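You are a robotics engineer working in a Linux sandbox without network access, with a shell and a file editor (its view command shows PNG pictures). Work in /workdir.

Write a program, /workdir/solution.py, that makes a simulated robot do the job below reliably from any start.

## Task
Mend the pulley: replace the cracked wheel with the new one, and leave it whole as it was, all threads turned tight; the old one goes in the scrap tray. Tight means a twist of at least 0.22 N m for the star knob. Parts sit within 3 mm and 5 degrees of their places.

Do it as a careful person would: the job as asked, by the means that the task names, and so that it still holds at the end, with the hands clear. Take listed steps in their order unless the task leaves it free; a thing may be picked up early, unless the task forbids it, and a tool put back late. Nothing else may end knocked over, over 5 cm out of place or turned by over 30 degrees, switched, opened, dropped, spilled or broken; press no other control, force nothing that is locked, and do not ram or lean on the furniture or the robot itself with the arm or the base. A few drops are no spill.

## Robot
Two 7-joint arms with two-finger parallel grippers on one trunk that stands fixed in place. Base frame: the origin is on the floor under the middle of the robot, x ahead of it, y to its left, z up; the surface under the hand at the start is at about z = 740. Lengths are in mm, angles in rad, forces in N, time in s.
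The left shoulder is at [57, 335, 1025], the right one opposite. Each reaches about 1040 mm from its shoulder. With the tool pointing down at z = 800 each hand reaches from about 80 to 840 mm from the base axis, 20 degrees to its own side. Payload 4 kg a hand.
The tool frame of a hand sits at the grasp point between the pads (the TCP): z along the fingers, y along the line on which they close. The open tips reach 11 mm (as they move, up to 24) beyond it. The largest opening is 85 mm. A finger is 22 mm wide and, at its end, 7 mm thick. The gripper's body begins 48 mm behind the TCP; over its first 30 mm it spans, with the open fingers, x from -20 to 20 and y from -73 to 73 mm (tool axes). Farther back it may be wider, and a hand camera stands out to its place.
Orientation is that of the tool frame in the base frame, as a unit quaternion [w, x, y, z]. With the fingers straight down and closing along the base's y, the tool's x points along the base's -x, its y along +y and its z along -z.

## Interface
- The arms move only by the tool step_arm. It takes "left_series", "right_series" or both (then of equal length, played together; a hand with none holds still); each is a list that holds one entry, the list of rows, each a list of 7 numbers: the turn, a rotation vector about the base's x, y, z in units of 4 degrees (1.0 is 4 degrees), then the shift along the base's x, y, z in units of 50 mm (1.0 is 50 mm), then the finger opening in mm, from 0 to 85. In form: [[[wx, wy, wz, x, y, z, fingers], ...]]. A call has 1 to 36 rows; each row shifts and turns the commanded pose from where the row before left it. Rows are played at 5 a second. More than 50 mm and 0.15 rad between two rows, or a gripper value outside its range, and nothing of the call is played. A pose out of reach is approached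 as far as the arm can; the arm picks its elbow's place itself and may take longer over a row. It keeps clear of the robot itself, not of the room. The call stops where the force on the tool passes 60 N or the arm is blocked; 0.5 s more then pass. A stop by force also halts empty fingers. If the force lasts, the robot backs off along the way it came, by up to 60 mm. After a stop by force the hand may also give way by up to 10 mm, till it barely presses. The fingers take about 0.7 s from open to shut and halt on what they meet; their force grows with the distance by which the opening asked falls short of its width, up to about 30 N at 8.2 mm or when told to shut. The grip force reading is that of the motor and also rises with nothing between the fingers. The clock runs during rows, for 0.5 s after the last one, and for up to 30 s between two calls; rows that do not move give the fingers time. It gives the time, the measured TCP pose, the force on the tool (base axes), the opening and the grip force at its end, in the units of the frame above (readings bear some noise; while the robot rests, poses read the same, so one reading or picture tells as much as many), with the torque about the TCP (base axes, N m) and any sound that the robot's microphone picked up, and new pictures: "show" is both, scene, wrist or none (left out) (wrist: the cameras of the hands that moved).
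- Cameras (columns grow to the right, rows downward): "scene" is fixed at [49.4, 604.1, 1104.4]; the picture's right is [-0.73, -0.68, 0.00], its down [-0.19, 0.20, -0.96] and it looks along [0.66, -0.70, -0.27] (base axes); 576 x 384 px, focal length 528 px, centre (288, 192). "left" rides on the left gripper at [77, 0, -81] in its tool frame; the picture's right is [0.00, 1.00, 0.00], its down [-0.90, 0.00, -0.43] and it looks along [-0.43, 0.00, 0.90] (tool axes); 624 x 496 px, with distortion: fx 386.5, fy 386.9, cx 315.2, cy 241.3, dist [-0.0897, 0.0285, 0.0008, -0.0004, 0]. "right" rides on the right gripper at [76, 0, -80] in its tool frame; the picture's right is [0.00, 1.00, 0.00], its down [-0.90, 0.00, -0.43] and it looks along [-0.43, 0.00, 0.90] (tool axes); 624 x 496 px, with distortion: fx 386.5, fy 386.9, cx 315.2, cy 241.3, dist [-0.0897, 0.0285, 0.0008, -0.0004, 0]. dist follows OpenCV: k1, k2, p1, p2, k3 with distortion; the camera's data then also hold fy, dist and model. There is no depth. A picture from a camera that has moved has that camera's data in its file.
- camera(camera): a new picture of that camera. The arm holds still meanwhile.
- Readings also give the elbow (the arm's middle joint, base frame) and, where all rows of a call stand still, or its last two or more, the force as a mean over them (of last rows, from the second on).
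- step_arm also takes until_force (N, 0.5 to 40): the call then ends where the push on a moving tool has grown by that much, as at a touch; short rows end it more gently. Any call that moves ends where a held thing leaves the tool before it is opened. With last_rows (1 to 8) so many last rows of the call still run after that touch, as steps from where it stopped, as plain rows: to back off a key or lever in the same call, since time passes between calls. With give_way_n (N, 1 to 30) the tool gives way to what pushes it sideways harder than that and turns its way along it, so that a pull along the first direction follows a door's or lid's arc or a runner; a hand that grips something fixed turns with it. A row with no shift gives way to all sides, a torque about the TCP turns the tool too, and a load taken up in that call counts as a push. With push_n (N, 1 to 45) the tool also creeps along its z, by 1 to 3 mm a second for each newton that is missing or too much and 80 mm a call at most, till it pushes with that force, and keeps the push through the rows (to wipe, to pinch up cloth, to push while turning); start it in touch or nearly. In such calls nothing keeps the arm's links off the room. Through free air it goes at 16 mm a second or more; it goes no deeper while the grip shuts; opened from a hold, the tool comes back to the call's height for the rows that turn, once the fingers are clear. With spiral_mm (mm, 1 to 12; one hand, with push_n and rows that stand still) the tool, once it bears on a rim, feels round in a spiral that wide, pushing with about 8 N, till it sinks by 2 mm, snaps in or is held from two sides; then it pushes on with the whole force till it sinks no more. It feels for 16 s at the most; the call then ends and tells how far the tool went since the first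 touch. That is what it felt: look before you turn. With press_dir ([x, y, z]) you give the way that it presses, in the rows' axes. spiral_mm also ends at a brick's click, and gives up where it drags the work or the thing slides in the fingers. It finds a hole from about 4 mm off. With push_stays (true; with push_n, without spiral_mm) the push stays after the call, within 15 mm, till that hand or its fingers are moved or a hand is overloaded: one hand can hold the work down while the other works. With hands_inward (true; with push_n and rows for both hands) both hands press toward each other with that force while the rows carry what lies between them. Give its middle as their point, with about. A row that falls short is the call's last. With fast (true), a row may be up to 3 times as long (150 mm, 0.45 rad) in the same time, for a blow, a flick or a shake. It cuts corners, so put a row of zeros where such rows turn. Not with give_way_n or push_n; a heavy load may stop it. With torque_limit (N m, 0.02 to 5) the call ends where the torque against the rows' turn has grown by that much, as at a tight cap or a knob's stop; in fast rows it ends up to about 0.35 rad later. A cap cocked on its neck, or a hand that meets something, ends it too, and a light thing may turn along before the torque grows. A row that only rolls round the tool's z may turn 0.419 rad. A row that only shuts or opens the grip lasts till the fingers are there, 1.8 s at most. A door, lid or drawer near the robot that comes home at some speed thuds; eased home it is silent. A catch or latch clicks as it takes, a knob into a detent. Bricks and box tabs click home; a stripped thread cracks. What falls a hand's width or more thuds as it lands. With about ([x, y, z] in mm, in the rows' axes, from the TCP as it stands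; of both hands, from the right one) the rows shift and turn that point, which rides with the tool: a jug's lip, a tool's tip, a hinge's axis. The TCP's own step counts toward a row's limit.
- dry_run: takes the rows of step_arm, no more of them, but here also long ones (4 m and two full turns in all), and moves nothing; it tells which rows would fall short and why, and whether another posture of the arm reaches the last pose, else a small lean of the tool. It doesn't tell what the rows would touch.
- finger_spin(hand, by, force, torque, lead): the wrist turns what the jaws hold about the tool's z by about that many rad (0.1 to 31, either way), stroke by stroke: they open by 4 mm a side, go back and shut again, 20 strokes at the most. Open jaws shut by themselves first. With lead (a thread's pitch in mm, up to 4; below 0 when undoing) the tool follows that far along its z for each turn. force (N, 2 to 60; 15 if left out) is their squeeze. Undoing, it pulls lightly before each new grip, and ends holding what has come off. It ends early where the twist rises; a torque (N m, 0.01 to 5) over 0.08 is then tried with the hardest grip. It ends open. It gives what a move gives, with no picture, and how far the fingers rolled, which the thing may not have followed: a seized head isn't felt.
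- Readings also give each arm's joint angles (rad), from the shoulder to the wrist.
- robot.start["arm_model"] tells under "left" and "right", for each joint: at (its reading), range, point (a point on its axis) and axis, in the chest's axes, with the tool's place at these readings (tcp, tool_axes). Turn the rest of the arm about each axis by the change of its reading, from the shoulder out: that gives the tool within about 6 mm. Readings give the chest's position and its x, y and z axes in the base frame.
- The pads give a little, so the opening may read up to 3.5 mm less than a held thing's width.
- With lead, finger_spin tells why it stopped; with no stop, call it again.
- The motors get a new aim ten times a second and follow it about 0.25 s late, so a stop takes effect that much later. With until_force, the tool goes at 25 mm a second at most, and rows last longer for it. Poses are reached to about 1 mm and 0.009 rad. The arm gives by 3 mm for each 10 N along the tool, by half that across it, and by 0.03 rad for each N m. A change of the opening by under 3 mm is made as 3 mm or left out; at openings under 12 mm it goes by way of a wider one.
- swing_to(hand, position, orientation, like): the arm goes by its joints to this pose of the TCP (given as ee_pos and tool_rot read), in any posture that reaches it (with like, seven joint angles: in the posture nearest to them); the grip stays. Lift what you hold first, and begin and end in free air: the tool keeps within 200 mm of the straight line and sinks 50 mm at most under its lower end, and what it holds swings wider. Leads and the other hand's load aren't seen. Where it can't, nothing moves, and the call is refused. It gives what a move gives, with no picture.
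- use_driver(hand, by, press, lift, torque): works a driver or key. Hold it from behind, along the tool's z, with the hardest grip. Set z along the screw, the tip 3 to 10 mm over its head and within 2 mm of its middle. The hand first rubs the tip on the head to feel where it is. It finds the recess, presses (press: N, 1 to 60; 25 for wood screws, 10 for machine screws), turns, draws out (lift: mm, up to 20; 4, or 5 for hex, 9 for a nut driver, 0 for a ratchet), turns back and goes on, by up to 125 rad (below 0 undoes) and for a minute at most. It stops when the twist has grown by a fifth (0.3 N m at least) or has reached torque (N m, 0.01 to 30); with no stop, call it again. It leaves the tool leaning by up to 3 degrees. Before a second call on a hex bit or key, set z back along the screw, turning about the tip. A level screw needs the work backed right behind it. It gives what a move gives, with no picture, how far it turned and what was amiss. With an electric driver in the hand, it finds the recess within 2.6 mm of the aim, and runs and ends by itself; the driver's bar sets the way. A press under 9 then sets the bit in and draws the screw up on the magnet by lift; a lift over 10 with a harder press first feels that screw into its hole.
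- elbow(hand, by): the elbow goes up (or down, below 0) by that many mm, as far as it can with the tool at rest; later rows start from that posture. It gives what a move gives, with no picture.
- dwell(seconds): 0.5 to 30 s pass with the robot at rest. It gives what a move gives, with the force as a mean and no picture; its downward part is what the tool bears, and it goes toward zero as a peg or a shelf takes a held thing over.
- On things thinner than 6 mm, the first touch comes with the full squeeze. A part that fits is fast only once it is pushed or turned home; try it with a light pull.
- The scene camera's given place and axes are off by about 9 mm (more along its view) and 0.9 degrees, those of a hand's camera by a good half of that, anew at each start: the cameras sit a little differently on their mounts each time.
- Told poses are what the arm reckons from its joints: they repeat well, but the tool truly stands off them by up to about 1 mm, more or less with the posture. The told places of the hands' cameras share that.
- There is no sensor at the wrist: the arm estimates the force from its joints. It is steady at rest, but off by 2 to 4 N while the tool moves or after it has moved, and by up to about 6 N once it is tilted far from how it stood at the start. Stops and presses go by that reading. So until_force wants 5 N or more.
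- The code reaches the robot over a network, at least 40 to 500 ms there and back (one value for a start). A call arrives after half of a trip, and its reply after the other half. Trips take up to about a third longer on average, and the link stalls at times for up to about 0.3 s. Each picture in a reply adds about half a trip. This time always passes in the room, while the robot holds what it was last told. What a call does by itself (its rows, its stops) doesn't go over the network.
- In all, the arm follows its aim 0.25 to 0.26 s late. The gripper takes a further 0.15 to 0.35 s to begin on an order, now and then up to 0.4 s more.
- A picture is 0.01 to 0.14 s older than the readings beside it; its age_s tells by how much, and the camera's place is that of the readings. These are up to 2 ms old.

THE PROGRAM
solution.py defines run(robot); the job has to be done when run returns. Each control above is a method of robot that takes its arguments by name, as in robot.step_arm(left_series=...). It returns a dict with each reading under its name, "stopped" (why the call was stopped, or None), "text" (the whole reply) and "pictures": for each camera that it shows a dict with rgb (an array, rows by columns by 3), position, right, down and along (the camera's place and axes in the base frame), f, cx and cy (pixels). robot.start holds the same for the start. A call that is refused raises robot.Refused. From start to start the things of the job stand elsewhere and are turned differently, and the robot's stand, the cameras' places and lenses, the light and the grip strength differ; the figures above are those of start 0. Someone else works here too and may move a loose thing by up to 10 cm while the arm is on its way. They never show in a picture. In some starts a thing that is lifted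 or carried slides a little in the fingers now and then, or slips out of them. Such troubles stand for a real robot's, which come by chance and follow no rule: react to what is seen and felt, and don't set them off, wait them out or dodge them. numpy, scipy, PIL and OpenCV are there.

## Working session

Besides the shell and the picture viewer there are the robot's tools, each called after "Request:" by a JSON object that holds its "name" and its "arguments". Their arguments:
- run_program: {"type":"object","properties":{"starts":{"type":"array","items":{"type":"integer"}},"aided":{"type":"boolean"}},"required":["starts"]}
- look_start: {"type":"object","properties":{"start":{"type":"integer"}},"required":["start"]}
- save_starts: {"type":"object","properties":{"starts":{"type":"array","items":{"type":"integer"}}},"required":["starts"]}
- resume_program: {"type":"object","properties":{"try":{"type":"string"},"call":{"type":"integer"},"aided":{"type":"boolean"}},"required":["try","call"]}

Start 0 reads:
time: 0.0
left_ee_pos: [480.2, 256.0, 1089.5]
left_tool_rot: [-0.001, 0.002, 1.0, -0.001]
left_wrist_force: [0.0, -0.1, -0.1]
left_wrist_torque: [0.02, 0.01, -0.01]
left_gripper_width: 85.2
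left_grasp_force: 0.1
left_joint angles: [-0.506, 0.466, -1.098, 1.37, 0.41, 1.55, 2.59]
left_elbow: [216.2, 427.0, 1403.0]
right_ee_pos: [498.8, -214.3, 1058.0]
right_tool_rot: [-0.002, 0.0, 1.0, 0.0]
right_wrist_force: [0.1, 0.1, 0.0]
right_wrist_torque: [-0.01, 0.01, 0.0]
right_gripper_width: 85.2
right_grasp_force: 0.0
right_joint angles: [-0.227, 0.452, -0.768, 1.368, 0.309, 1.447, 2.613]
right_elbow: [234.1, -376.8, 1405.2]
chest position: [-0.1, 0.1, 1024.7]
chest axes: [[1.0, 0.0, 0.0], [0.0, 1.0, 0.0], [0.0, 0.0, 1.0]]
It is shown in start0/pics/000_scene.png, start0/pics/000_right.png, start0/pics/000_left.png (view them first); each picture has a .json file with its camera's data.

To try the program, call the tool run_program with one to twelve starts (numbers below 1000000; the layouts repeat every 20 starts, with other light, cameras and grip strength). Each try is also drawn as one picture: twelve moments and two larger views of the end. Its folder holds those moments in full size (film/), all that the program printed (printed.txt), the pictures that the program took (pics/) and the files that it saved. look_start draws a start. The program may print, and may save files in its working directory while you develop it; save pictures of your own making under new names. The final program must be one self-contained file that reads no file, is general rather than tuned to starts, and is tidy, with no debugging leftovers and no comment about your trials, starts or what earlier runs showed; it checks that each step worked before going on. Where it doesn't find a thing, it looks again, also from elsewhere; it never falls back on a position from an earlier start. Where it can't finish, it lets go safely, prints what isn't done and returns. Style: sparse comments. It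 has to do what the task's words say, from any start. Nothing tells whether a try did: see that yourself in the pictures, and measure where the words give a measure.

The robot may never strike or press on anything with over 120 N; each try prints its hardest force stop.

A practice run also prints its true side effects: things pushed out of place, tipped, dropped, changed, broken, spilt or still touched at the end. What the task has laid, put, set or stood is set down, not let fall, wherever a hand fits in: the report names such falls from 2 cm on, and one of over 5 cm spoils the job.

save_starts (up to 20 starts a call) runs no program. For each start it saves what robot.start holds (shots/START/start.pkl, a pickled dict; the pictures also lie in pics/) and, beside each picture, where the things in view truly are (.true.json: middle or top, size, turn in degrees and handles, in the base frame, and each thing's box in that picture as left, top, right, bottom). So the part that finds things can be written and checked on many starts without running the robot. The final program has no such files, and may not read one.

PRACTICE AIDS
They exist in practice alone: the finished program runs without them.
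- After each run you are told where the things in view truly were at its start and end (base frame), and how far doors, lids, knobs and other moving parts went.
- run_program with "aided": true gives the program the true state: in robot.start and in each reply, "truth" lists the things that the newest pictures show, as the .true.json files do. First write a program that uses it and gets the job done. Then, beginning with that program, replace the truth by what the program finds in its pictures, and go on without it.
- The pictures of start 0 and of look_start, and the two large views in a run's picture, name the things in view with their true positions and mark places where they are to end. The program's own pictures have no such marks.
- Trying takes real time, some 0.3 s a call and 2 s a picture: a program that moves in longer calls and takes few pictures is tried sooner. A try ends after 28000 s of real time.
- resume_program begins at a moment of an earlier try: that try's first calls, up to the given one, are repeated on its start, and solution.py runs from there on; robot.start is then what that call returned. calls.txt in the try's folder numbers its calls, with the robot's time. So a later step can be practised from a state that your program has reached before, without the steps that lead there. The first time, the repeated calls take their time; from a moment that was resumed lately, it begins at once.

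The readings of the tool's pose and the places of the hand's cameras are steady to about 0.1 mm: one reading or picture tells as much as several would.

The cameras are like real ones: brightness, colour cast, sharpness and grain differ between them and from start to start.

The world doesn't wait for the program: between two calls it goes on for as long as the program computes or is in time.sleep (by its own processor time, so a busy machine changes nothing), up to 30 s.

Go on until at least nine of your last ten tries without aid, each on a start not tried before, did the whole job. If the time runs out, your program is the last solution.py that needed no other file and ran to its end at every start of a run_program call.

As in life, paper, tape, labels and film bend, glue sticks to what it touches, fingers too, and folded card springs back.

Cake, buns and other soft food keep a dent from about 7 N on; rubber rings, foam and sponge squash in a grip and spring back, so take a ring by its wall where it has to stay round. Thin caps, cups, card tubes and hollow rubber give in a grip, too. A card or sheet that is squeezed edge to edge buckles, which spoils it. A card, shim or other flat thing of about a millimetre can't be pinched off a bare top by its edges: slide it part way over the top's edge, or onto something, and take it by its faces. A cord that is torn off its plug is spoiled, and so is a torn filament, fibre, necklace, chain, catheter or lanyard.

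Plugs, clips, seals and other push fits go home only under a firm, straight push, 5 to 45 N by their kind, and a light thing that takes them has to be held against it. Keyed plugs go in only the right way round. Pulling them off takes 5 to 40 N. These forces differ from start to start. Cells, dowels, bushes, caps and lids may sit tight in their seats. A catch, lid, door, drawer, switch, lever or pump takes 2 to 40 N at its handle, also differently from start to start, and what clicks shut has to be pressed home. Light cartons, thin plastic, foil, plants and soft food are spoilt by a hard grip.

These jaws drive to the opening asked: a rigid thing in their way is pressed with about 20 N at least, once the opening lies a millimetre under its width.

```bash
cd /workdir && ls -laR . | head -50 && cat start0/pics/*.json; nproc; free -g
```

```text
.:
total 16
drwxr-xr-x  4 agent agent 4096 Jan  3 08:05 .
drwxr-xr-x 22 root  root  4096 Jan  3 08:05 ..
drwxr-xr-x  2 agent agent 4096 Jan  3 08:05 pics
drwxr-xr-x  3 agent agent 4096 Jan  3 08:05 start0

./pics:
total 8
drwxr-xr-x 2 agent agent 4096 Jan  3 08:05 .
drwxr-xr-x 4 agent agent 4096 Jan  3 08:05 ..

./start0:
total 12
drwxr-xr-x 3 agent agent 4096 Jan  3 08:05 .
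drwxr-xr-x 4 agent agent 4096 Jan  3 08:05 ..
drwxr-xr-x 2 agent agent 4096 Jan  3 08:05 pics

./start0/pics:
total 1056
drwxr-xr-x 2 agent agent   4096 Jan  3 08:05 .
drwxr-xr-x 3 agent agent   4096 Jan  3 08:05 ..
-rw-r--r-- 1 agent agent    273 Jan  1  1970 000_left.json
-rw-r--r-- 1 agent agent 381525 Jan  1  1970 000_left.png
-rw-r--r-- 1 agent agent    271 Jan  1  1970 000_right.json
-rw-r--r-- 1 agent agent 328810 Jan  1  1970 000_right.png
-rw-r--r-- 1 agent agent    195 Jan  1  1970 000_scene.json
-rw-r--r-- 1 agent agent 342983 Jan  1  1970 000_scene.png
{"position": [403.0, 257.2, 1171.6], "right": [0.0026, 1.0, 0.0009], "down": [0.9026, -0.0028, 0.4305], "along": [0.4305, -0.0003, -0.9026], "f": 386.5, "cx": 315.2, "cy": 241.3, "fy": 386.9, "dist": [-0.0897, 0.0285, 0.0008, -0.0004, 0], "model": "radial", "age_s": 0.114}{"position": [421.8, -213.2, 1138.6], "right": [-0.0001, 1.0, 0.0025], "down": [0.9033, -0.001, 0.429], "along": [0.429, 0.0023, -0.9033], "f": 386.5, "cx": 315.2, "cy": 241.3, "fy": 386.9, "dist": [-0.0897, 0.0285, 0.0008, -0.0004, 0], "model": "radial", "age_s": 0.107}{"position": [49.4, 604.1, 1104.4], "right": [-0.7325, -0.6808, 0.0], "down": [-0.1856, 0.1997, -0.9621], "along": [0.655, -0.7047, -0.2727], "f": 527.5, "cx": 288.0, "cy": 192.0, "age_s": 0.135}2
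               total        used        free      shared  buff/cache   available
Mem:               3           0           3           0           0           3
Swap:              0           0           0
```

View /workdir/start0/pics/000_scene.png

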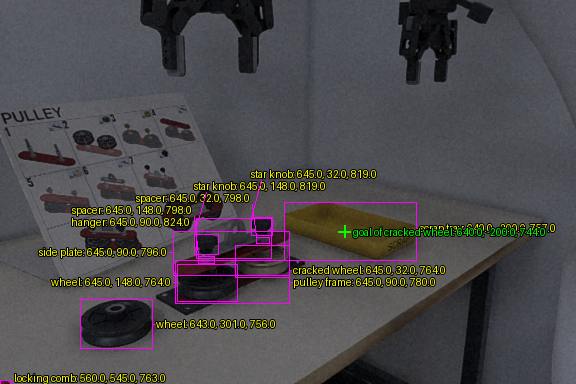

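View /workdir/start0/pics/000_right.png

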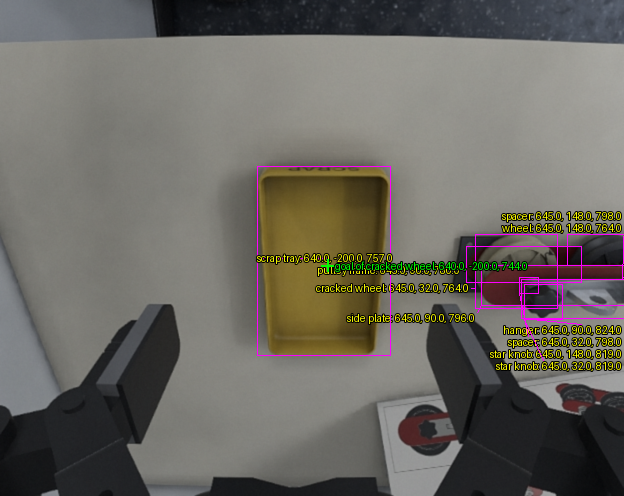

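View /workdir/start0/pics/000_left.png

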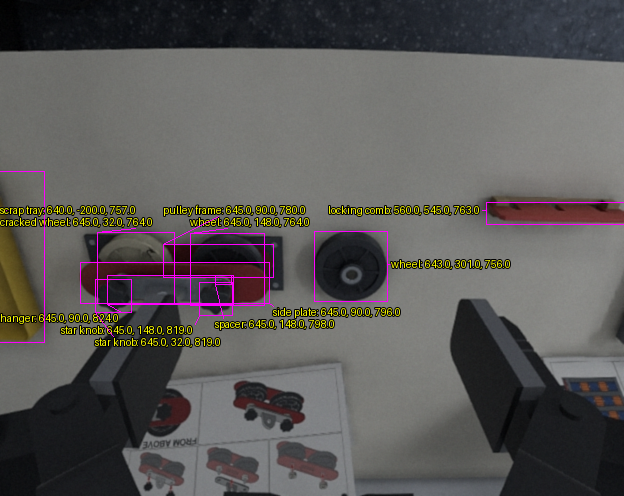

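Request:
{"name": "save_starts", "arguments": {"starts": [0,1,2,3,4,5,6,7,8,9,10,11,12,13,14,15,16,17,18,19]}}

```text
shots/0: start.pkl, pics/000_scene.true.json, pics/000_right.true.json, pics/000_left.true.json
shots/1: start.pkl, pics/000_scene.true.json, pics/000_right.true.json, pics/000_left.true.json
shots/2: start.pkl, pics/000_scene.true.json, pics/000_right.true.json, pics/000_left.true.json
shots/3: start.pkl, pics/000_scene.true.json, pics/000_right.true.json, pics/000_left.true.json
shots/4: start.pkl, pics/000_scene.true.json, pics/000_right.true.json, pics/000_left.true.json
shots/5: start.pkl, pics/000_scene.true.json, pics/000_right.true.json, pics/000_left.true.json
shots/6: start.pkl, pics/000_scene.true.json, pics/000_right.true.json, pics/000_left.true.json
shots/7: start.pkl, pics/000_scene.true.json, pics/000_right.true.json, pics/000_left.true.json
shots/8: start.pkl, pics/000_scene.true.json, pics/000_right.true.json, pics/000_left.true.json
shots/9: start.pkl, pics/000_scene.true.json, pics/000_right.true.json, pics/000_left.true.json
shots/10: start.pkl, pics/000_scene.true.json, pics/000_right.true.json, pics/000_left.true.json
shots/11: start.pkl, pics/000_scene.true.json, pics/000_right.true.json, pics/000_left.true.json
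shots/12: start.pkl, pics/000_scene.true.json, pics/000_right.true.json, pics/000_left.true.json
shots/13: start.pkl, pics/000_scene.true.json, pics/000_right.true.json, pics/000_left.true.json
shots/14: start.pkl, pics/000_scene.true.json, pics/000_right.true.json, pics/000_left.true.json
shots/15: start.pkl, pics/000_scene.true.json, pics/000_right.true.json, pics/000_left.true.json
shots/16: start.pkl, pics/000_scene.true.json, pics/000_right.true.json, pics/000_left.true.json
shots/17: start.pkl, pics/000_scene.true.json, pics/000_right.true.json, pics/000_left.true.json
shots/18: start.pkl, pics/000_scene.true.json, pics/000_right.true.json, pics/000_left.true.json
shots/19: start.pkl, pics/000_scene.true.json, pics/000_right.true.json, pics/000_left.true.json
```

```bash
cd /workdir && ls -R shots/0 && cat shots/0/pics/000_scene.true.json && echo && cat shots/0/pics/000_left.true.json && python3 -c "
import pickle
d=pickle.load(open('shots/0/start.pkl','rb'))
for k,v in d.items():
    if k=='pictures':
        for c,p in v.items(): print(c,{a:(b.shape if a=='rgb' else b) for a,b in p.items()})
    else: print(k,v)
"; python3 -V; pip list 2>/dev/null
```

```text
shots/0:
pics
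start.pkl

shots/0/pics:
000_left.json
000_left.png
000_left.true.json
000_right.json
000_right.png
000_right.true.json
000_scene.json
000_scene.png
000_scene.true.json
{"time_s": 0.0, "things": [{"name": "side plate", "centre": [645.0, 90.0, 796.0], "size": [224.0, 50.0, 12.0], "yaw": -90.0, "tilt": 0, "foot_top_z": [790.0, 802.0], "box": [173, 231, 289, 275]}, {"name": "hanger", "centre": [645.0, 90.0, 824.0], "size": [145.0, 30.0, 42.0], "yaw": -90.0, "tilt": 0, "foot_top_z": [803.0, 845.0], "box": [196, 218, 271, 258]}, {"name": "wheel", "centre": [645.0, 148.0, 764.0], "size": [90.0, 88.0, 32.0], "yaw": -90.0, "tilt": 0, "foot_top_z": [748.0, 780.0], "box": [177, 264, 237, 301]}, {"name": "spacer", "centre": [645.0, 148.0, 798.0], "size": [24.0, 23.0, 9.0], "yaw": -90.0, "tilt": 0, "foot_top_z": [794.0, 803.0], "box": [198, 256, 214, 263]}, {"name": "wheel", "centre": [643.0, 301.0, 756.0], "size": [90.0, 88.0, 32.0], "yaw": -154.0, "tilt": 0, "foot_top_z": [740.0, 772.0], "box": [80, 299, 152, 348]}, {"name": "spacer", "centre": [645.0, 32.0, 798.0], "size": [24.0, 23.0, 9.0], "yaw": -90.0, "tilt": 0, "foot_top_z": [794.0, 803.0], "box": [256, 237, 269, 243]}, {"name": "star knob", "centre": [645.0, 148.0, 819.0], "size": [35.0, 35.0, 24.0], "yaw": -90.0, "tilt": 0, "foot_top_z": [807.0, 831.0], "box": [194, 234, 218, 254]}, {"name": "star knob", "centre": [645.0, 32.0, 819.0], "size": [35.0, 35.0, 24.0], "yaw": -90.0, "tilt": 0, "foot_top_z": [807.0, 831.0], "box": [251, 217, 272, 235]}, {"name": "cracked wheel", "centre": [645.0, 32.0, 764.0], "size": [90.0, 88.0, 32.0], "yaw": -90.0, "tilt": 0, "foot_top_z": [748.0, 780.0], "box": [235, 245, 289, 277]}, {"name": "scrap tray", "top": [640.0, -200.0, 744.0], "size": [129.0, 229.0], "yaw": -90.0}, {"name": "scrap tray",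 "centre": [640.0, -200.0, 757.0], "size": [135.0, 235.0, 35.0], "yaw": -90.0, "tilt": 0, "foot_top_z": [740.0, 775.0], "box": [284, 202, 416, 260]}, {"name": "pulley frame", "centre": [645.0, 90.0, 780.0], "size": [224.0, 50.0, 79.0], "yaw": -90.0, "tilt": 0, "foot_top_z": [740.0, 819.0], "box": [175, 260, 289, 303]}, {"name": "locking comb", "centre": [560.0, 545.0, 763.0], "size": [6.0, 166.0, 46.0], "yaw": 0.0, "tilt": 0, "foot_top_z": [740.0, 786.0], "box": [0, 380, 10, 384]}]}
{"time_s": 0.0, "things": [{"name": "side plate", "centre": [645.0, 90.0, 796.0], "size": [224.0, 50.0, 12.0], "yaw": -90.0, "tilt": 0, "foot_top_z": [790.0, 802.0], "box": [80, 262, 269, 303]}, {"name": "hanger", "centre": [645.0, 90.0, 824.0], "size": [145.0, 30.0, 42.0], "yaw": -90.0, "tilt": 0, "foot_top_z": [803.0, 845.0], "box": [107, 275, 233, 304]}, {"name": "wheel", "centre": [645.0, 148.0, 764.0], "size": [90.0, 88.0, 32.0], "yaw": -90.0, "tilt": 0, "foot_top_z": [748.0, 780.0], "box": [190, 233, 264, 305]}, {"name": "spacer", "centre": [645.0, 148.0, 798.0], "size": [24.0, 23.0, 9.0], "yaw": -90.0, "tilt": 0, "foot_top_z": [794.0, 803.0], "box": [215, 275, 231, 284]}, {"name": "wheel", "centre": [643.0, 301.0, 756.0], "size": [90.0, 88.0, 32.0], "yaw": -154.0, "tilt": 0, "foot_top_z": [740.0, 772.0], "box": [314, 231, 387, 301]}, {"name": "spacer", "centre": [645.0, 32.0, 798.0], "size": [24.0, 23.0, 9.0], "yaw": -90.0, "tilt": 0, "foot_top_z": [794.0, 803.0]}, {"name": "star knob", "centre": [645.0, 148.0, 819.0], "size": [35.0, 35.0, 24.0], "yaw": -90.0, "tilt": 0, "foot_top_z": [807.0, 831.0], "box": [199, 282, 232, 315]}, {"name": "star knob", "centre": [645.0, 32.0, 819.0], "size": [35.0, 35.0, 24.0], "yaw": -90.0, "tilt": 0, "foot_top_z": [807.0, 831.0], "box": [95, 279, 131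, 312]}, {"name": "cracked wheel", "centre": [645.0, 32.0, 764.0], "size": [90.0, 88.0, 32.0], "yaw": -90.0, "tilt": 0, "foot_top_z": [748.0, 780.0], "box": [97, 232, 174, 303]}, {"name": "scrap tray", "top": [640.0, -200.0, 744.0], "size": [129.0, 229.0], "yaw": -90.0}, {"name": "scrap tray", "centre": [640.0, -200.0, 757.0], "size": [135.0, 235.0, 35.0], "yaw": -90.0, "tilt": 0, "foot_top_z": [740.0, 775.0], "box": [-11, 171, 44, 342]}, {"name": "pulley frame", "centre": [645.0, 90.0, 780.0], "size": [224.0, 50.0, 79.0], "yaw": -90.0, "tilt": 0, "foot_top_z": [740.0, 819.0], "box": [163, 244, 273, 277]}, {"name": "locking comb", "centre": [560.0, 545.0, 763.0], "size": [6.0, 166.0, 46.0], "yaw": 0.0, "tilt": 0, "foot_top_z": [740.0, 786.0], "box": [486, 202, 638, 224]}]}stopped None
text time: 0.0
left_ee_pos: [480.2, 256.0, 1089.5]
left_tool_rot: [-0.001, 0.002, 1.0, -0.001]
left_wrist_force: [0.0, -0.1, -0.1]
left_wrist_torque: [0.02, 0.01, -0.01]
left_gripper_width: 85.2
left_grasp_force: 0.1
left_joint angles: [-0.506, 0.466, -1.098, 1.37, 0.41, 1.55, 2.59]
left_elbow: [216.2, 427.0, 1403.0]
right_ee_pos: [498.8, -214.3, 1058.0]
right_tool_rot: [-0.002, 0.0, 1.0, 0.0]
right_wrist_force: [0.1, 0.1, 0.0]
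right_wrist_torque: [-0.01, 0.01, 0.0]
right_gripper_width: 85.2
right_grasp_force: 0.0
right_joint angles: [-0.227, 0.452, -0.768, 1.368, 0.309, 1.447, 2.613]
right_elbow: [234.1, -376.8, 1405.2]
chest position: [-0.1, 0.1, 1024.7]
chest axes: [[1.0, 0.0, 0.0], [0.0, 1.0, 0.0], [0.0, 0.0, 1.0]]
time 0.0
left_ee_pos [480.2, 256.0, 1089.5]
left_tool_rot [-0.001, 0.002, 1.0, -0.001]
left_wrist_force [0.0, -0.1, -0.1]
left_wrist_torque [0.02, 0.01, -0.01]
left_gripper_width 85.2
left_grasp_force 0.1
left_joint angles [-0.506, 0.466, -1.098, 1.37, 0.41, 1.55, 2.59]
left_elbow [216.2, 427.0, 1403.0]
right_ee_pos [498.8, -214.3, 1058.0]
right_tool_rot [-0.002, 0.0, 1.0, 0.0]
right_wrist_force [0.1, 0.1, 0.0]
right_wrist_torque [-0.01, 0.01, 0.0]
right_gripper_width 85.2
right_grasp_force 0.0
right_joint angles [-0.227, 0.452, -0.768, 1.368, 0.309, 1.447, 2.613]
right_elbow [234.1, -376.8, 1405.2]
chest position [-0.1, 0.1, 1024.7]
chest axes [[1.0, 0.0, 0.0], [0.0, 1.0, 0.0], [0.0, 0.0, 1.0]]
scene {'position': array([  49.4,  604.1, 1104.4]), 'right': array([-0.7325, -0.6808,  0.    ]), 'down': array([-0.1856,  0.1997, -0.9621]), 'along': array([ 0.655 , -0.7047, -0.2727]), 'f': 527.5, 'cx': 288.0, 'cy': 192.0, 'age_s': 0.135, 'rgb': (384, 576, 3)}
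right {'position': array([ 421.8, -213.2, 1138.6]), 'right': array([-1.0e-04,  1.0e+00,  2.5e-03]), 'down': array([ 0.9033, -0.001 ,  0.429 ]), 'along': array([ 0.429 ,  0.0023, -0.9033]), 'f': 386.5, 'cx': 315.2, 'cy': 241.3, 'fy': 386.9, 'dist': array([-0.0897,  0.0285,  0.0008, -0.0004,  0.    ]), 'model': 'radial', 'age_s': 0.107, 'rgb': (496, 624, 3)}
left {'position': array([ 403. ,  257.2, 1171.6]), 'right': array([2.6e-03, 1.0e+00, 9.0e-04]), 'down': array([ 0.9026, -0.0028,  0.4305]), 'along': array([ 4.305e-01, -3.000e-04, -9.026e-01]), 'f': 386.5, 'cx': 315.2, 'cy': 241.3, 'fy': 386.9, 'dist': array([-0.0897,  0.0285,  0.0008, -0.0004,  0.    ]), 'model': 'radial', 'age_s': 0.114, 'rgb': (496, 624, 3)}
arm_model {'left': {'at': [-0.50615, 0.46565, -1.09746, 1.36956, 0.4098, 1.54915, 2.59077], 'range': [[-3.05433, 3.05433], [-2.19911, 2.19911], [-3.05433, 3.05433], [0.03491, 2.53073], [-3.05433, 3.05433], [-2.04204, 2.04204], [-3.05433, 3.05433]], 'point': [[60.0, 330.0, -128.4], [57.4, 334.7, 0.0], [136.9, 386.1, 188.0], [216.5, 426.9, 378.5], [390.7, 312.3, 376.5], [480.7, 256.5, 374.1], [480.4, 256.2, 206.7]], 'axis': [[0.0, 0.0, -1.0], [-0.4849, 0.8746, 0.0], [0.3926, 0.2177, 0.8936], [0.4745, 0.7843, -0.3996], [0.8504, -0.5257, -0.022], [0.5258, 0.8506, -0.0013], [-0.001, -0.0009, -1.0]], 'slides': [False, False, False, False, False, False, False], 'tcp': [480.3, 256.0, 64.6], 'tool_axes': [[-1.0, 0.0028, 0.001], [0.0028, 1.0, -0.0009], [-0.001, -0.0009, -1.0]]}, 'right': {'at': [-0.22654, 0.45187, -0.76742, 1.36747, 0.30875, 1.44653, 2.61311], 'range': [[-3.05433, 3.05433], [-2.19911, 2.19911], [-3.05433, 3.05433], [0.03491, 2.53073], [-3.05433, 3.05433], [-2.04204, 2.04204], [-3.05433, 3.05433]], 'point': [[60.0, -330.0, -128.4], [58.8, -335.2, 0.0], [146.9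, -362.1, 189.3], [233.5, -377.4, 380.5], [409.2, -267.7, 356.1], [499.9, -214.6, 342.8], [499.3, -214.3, 175.3]], 'axis': [[0.0, 0.0, 1.0], [0.2247, 0.9744, 0.0], [-0.4254, 0.0981, -0.8997], [-0.4469, 0.8417, 0.3031], [-0.8566, -0.5003, 0.1261], [-0.5041, 0.8636, 0.0018], [0.0027, -0.0005, 1.0]], 'slides': [False, False, False, False, False, False, False], 'tcp': [498.9, -214.3, 33.3], 'tool_axes': [[-1.0, 0.0001, 0.0027], [0.0001, 1.0, 0.0005], [-0.0027, 0.0005, -1.0]]}}
Python 3.13.15
```

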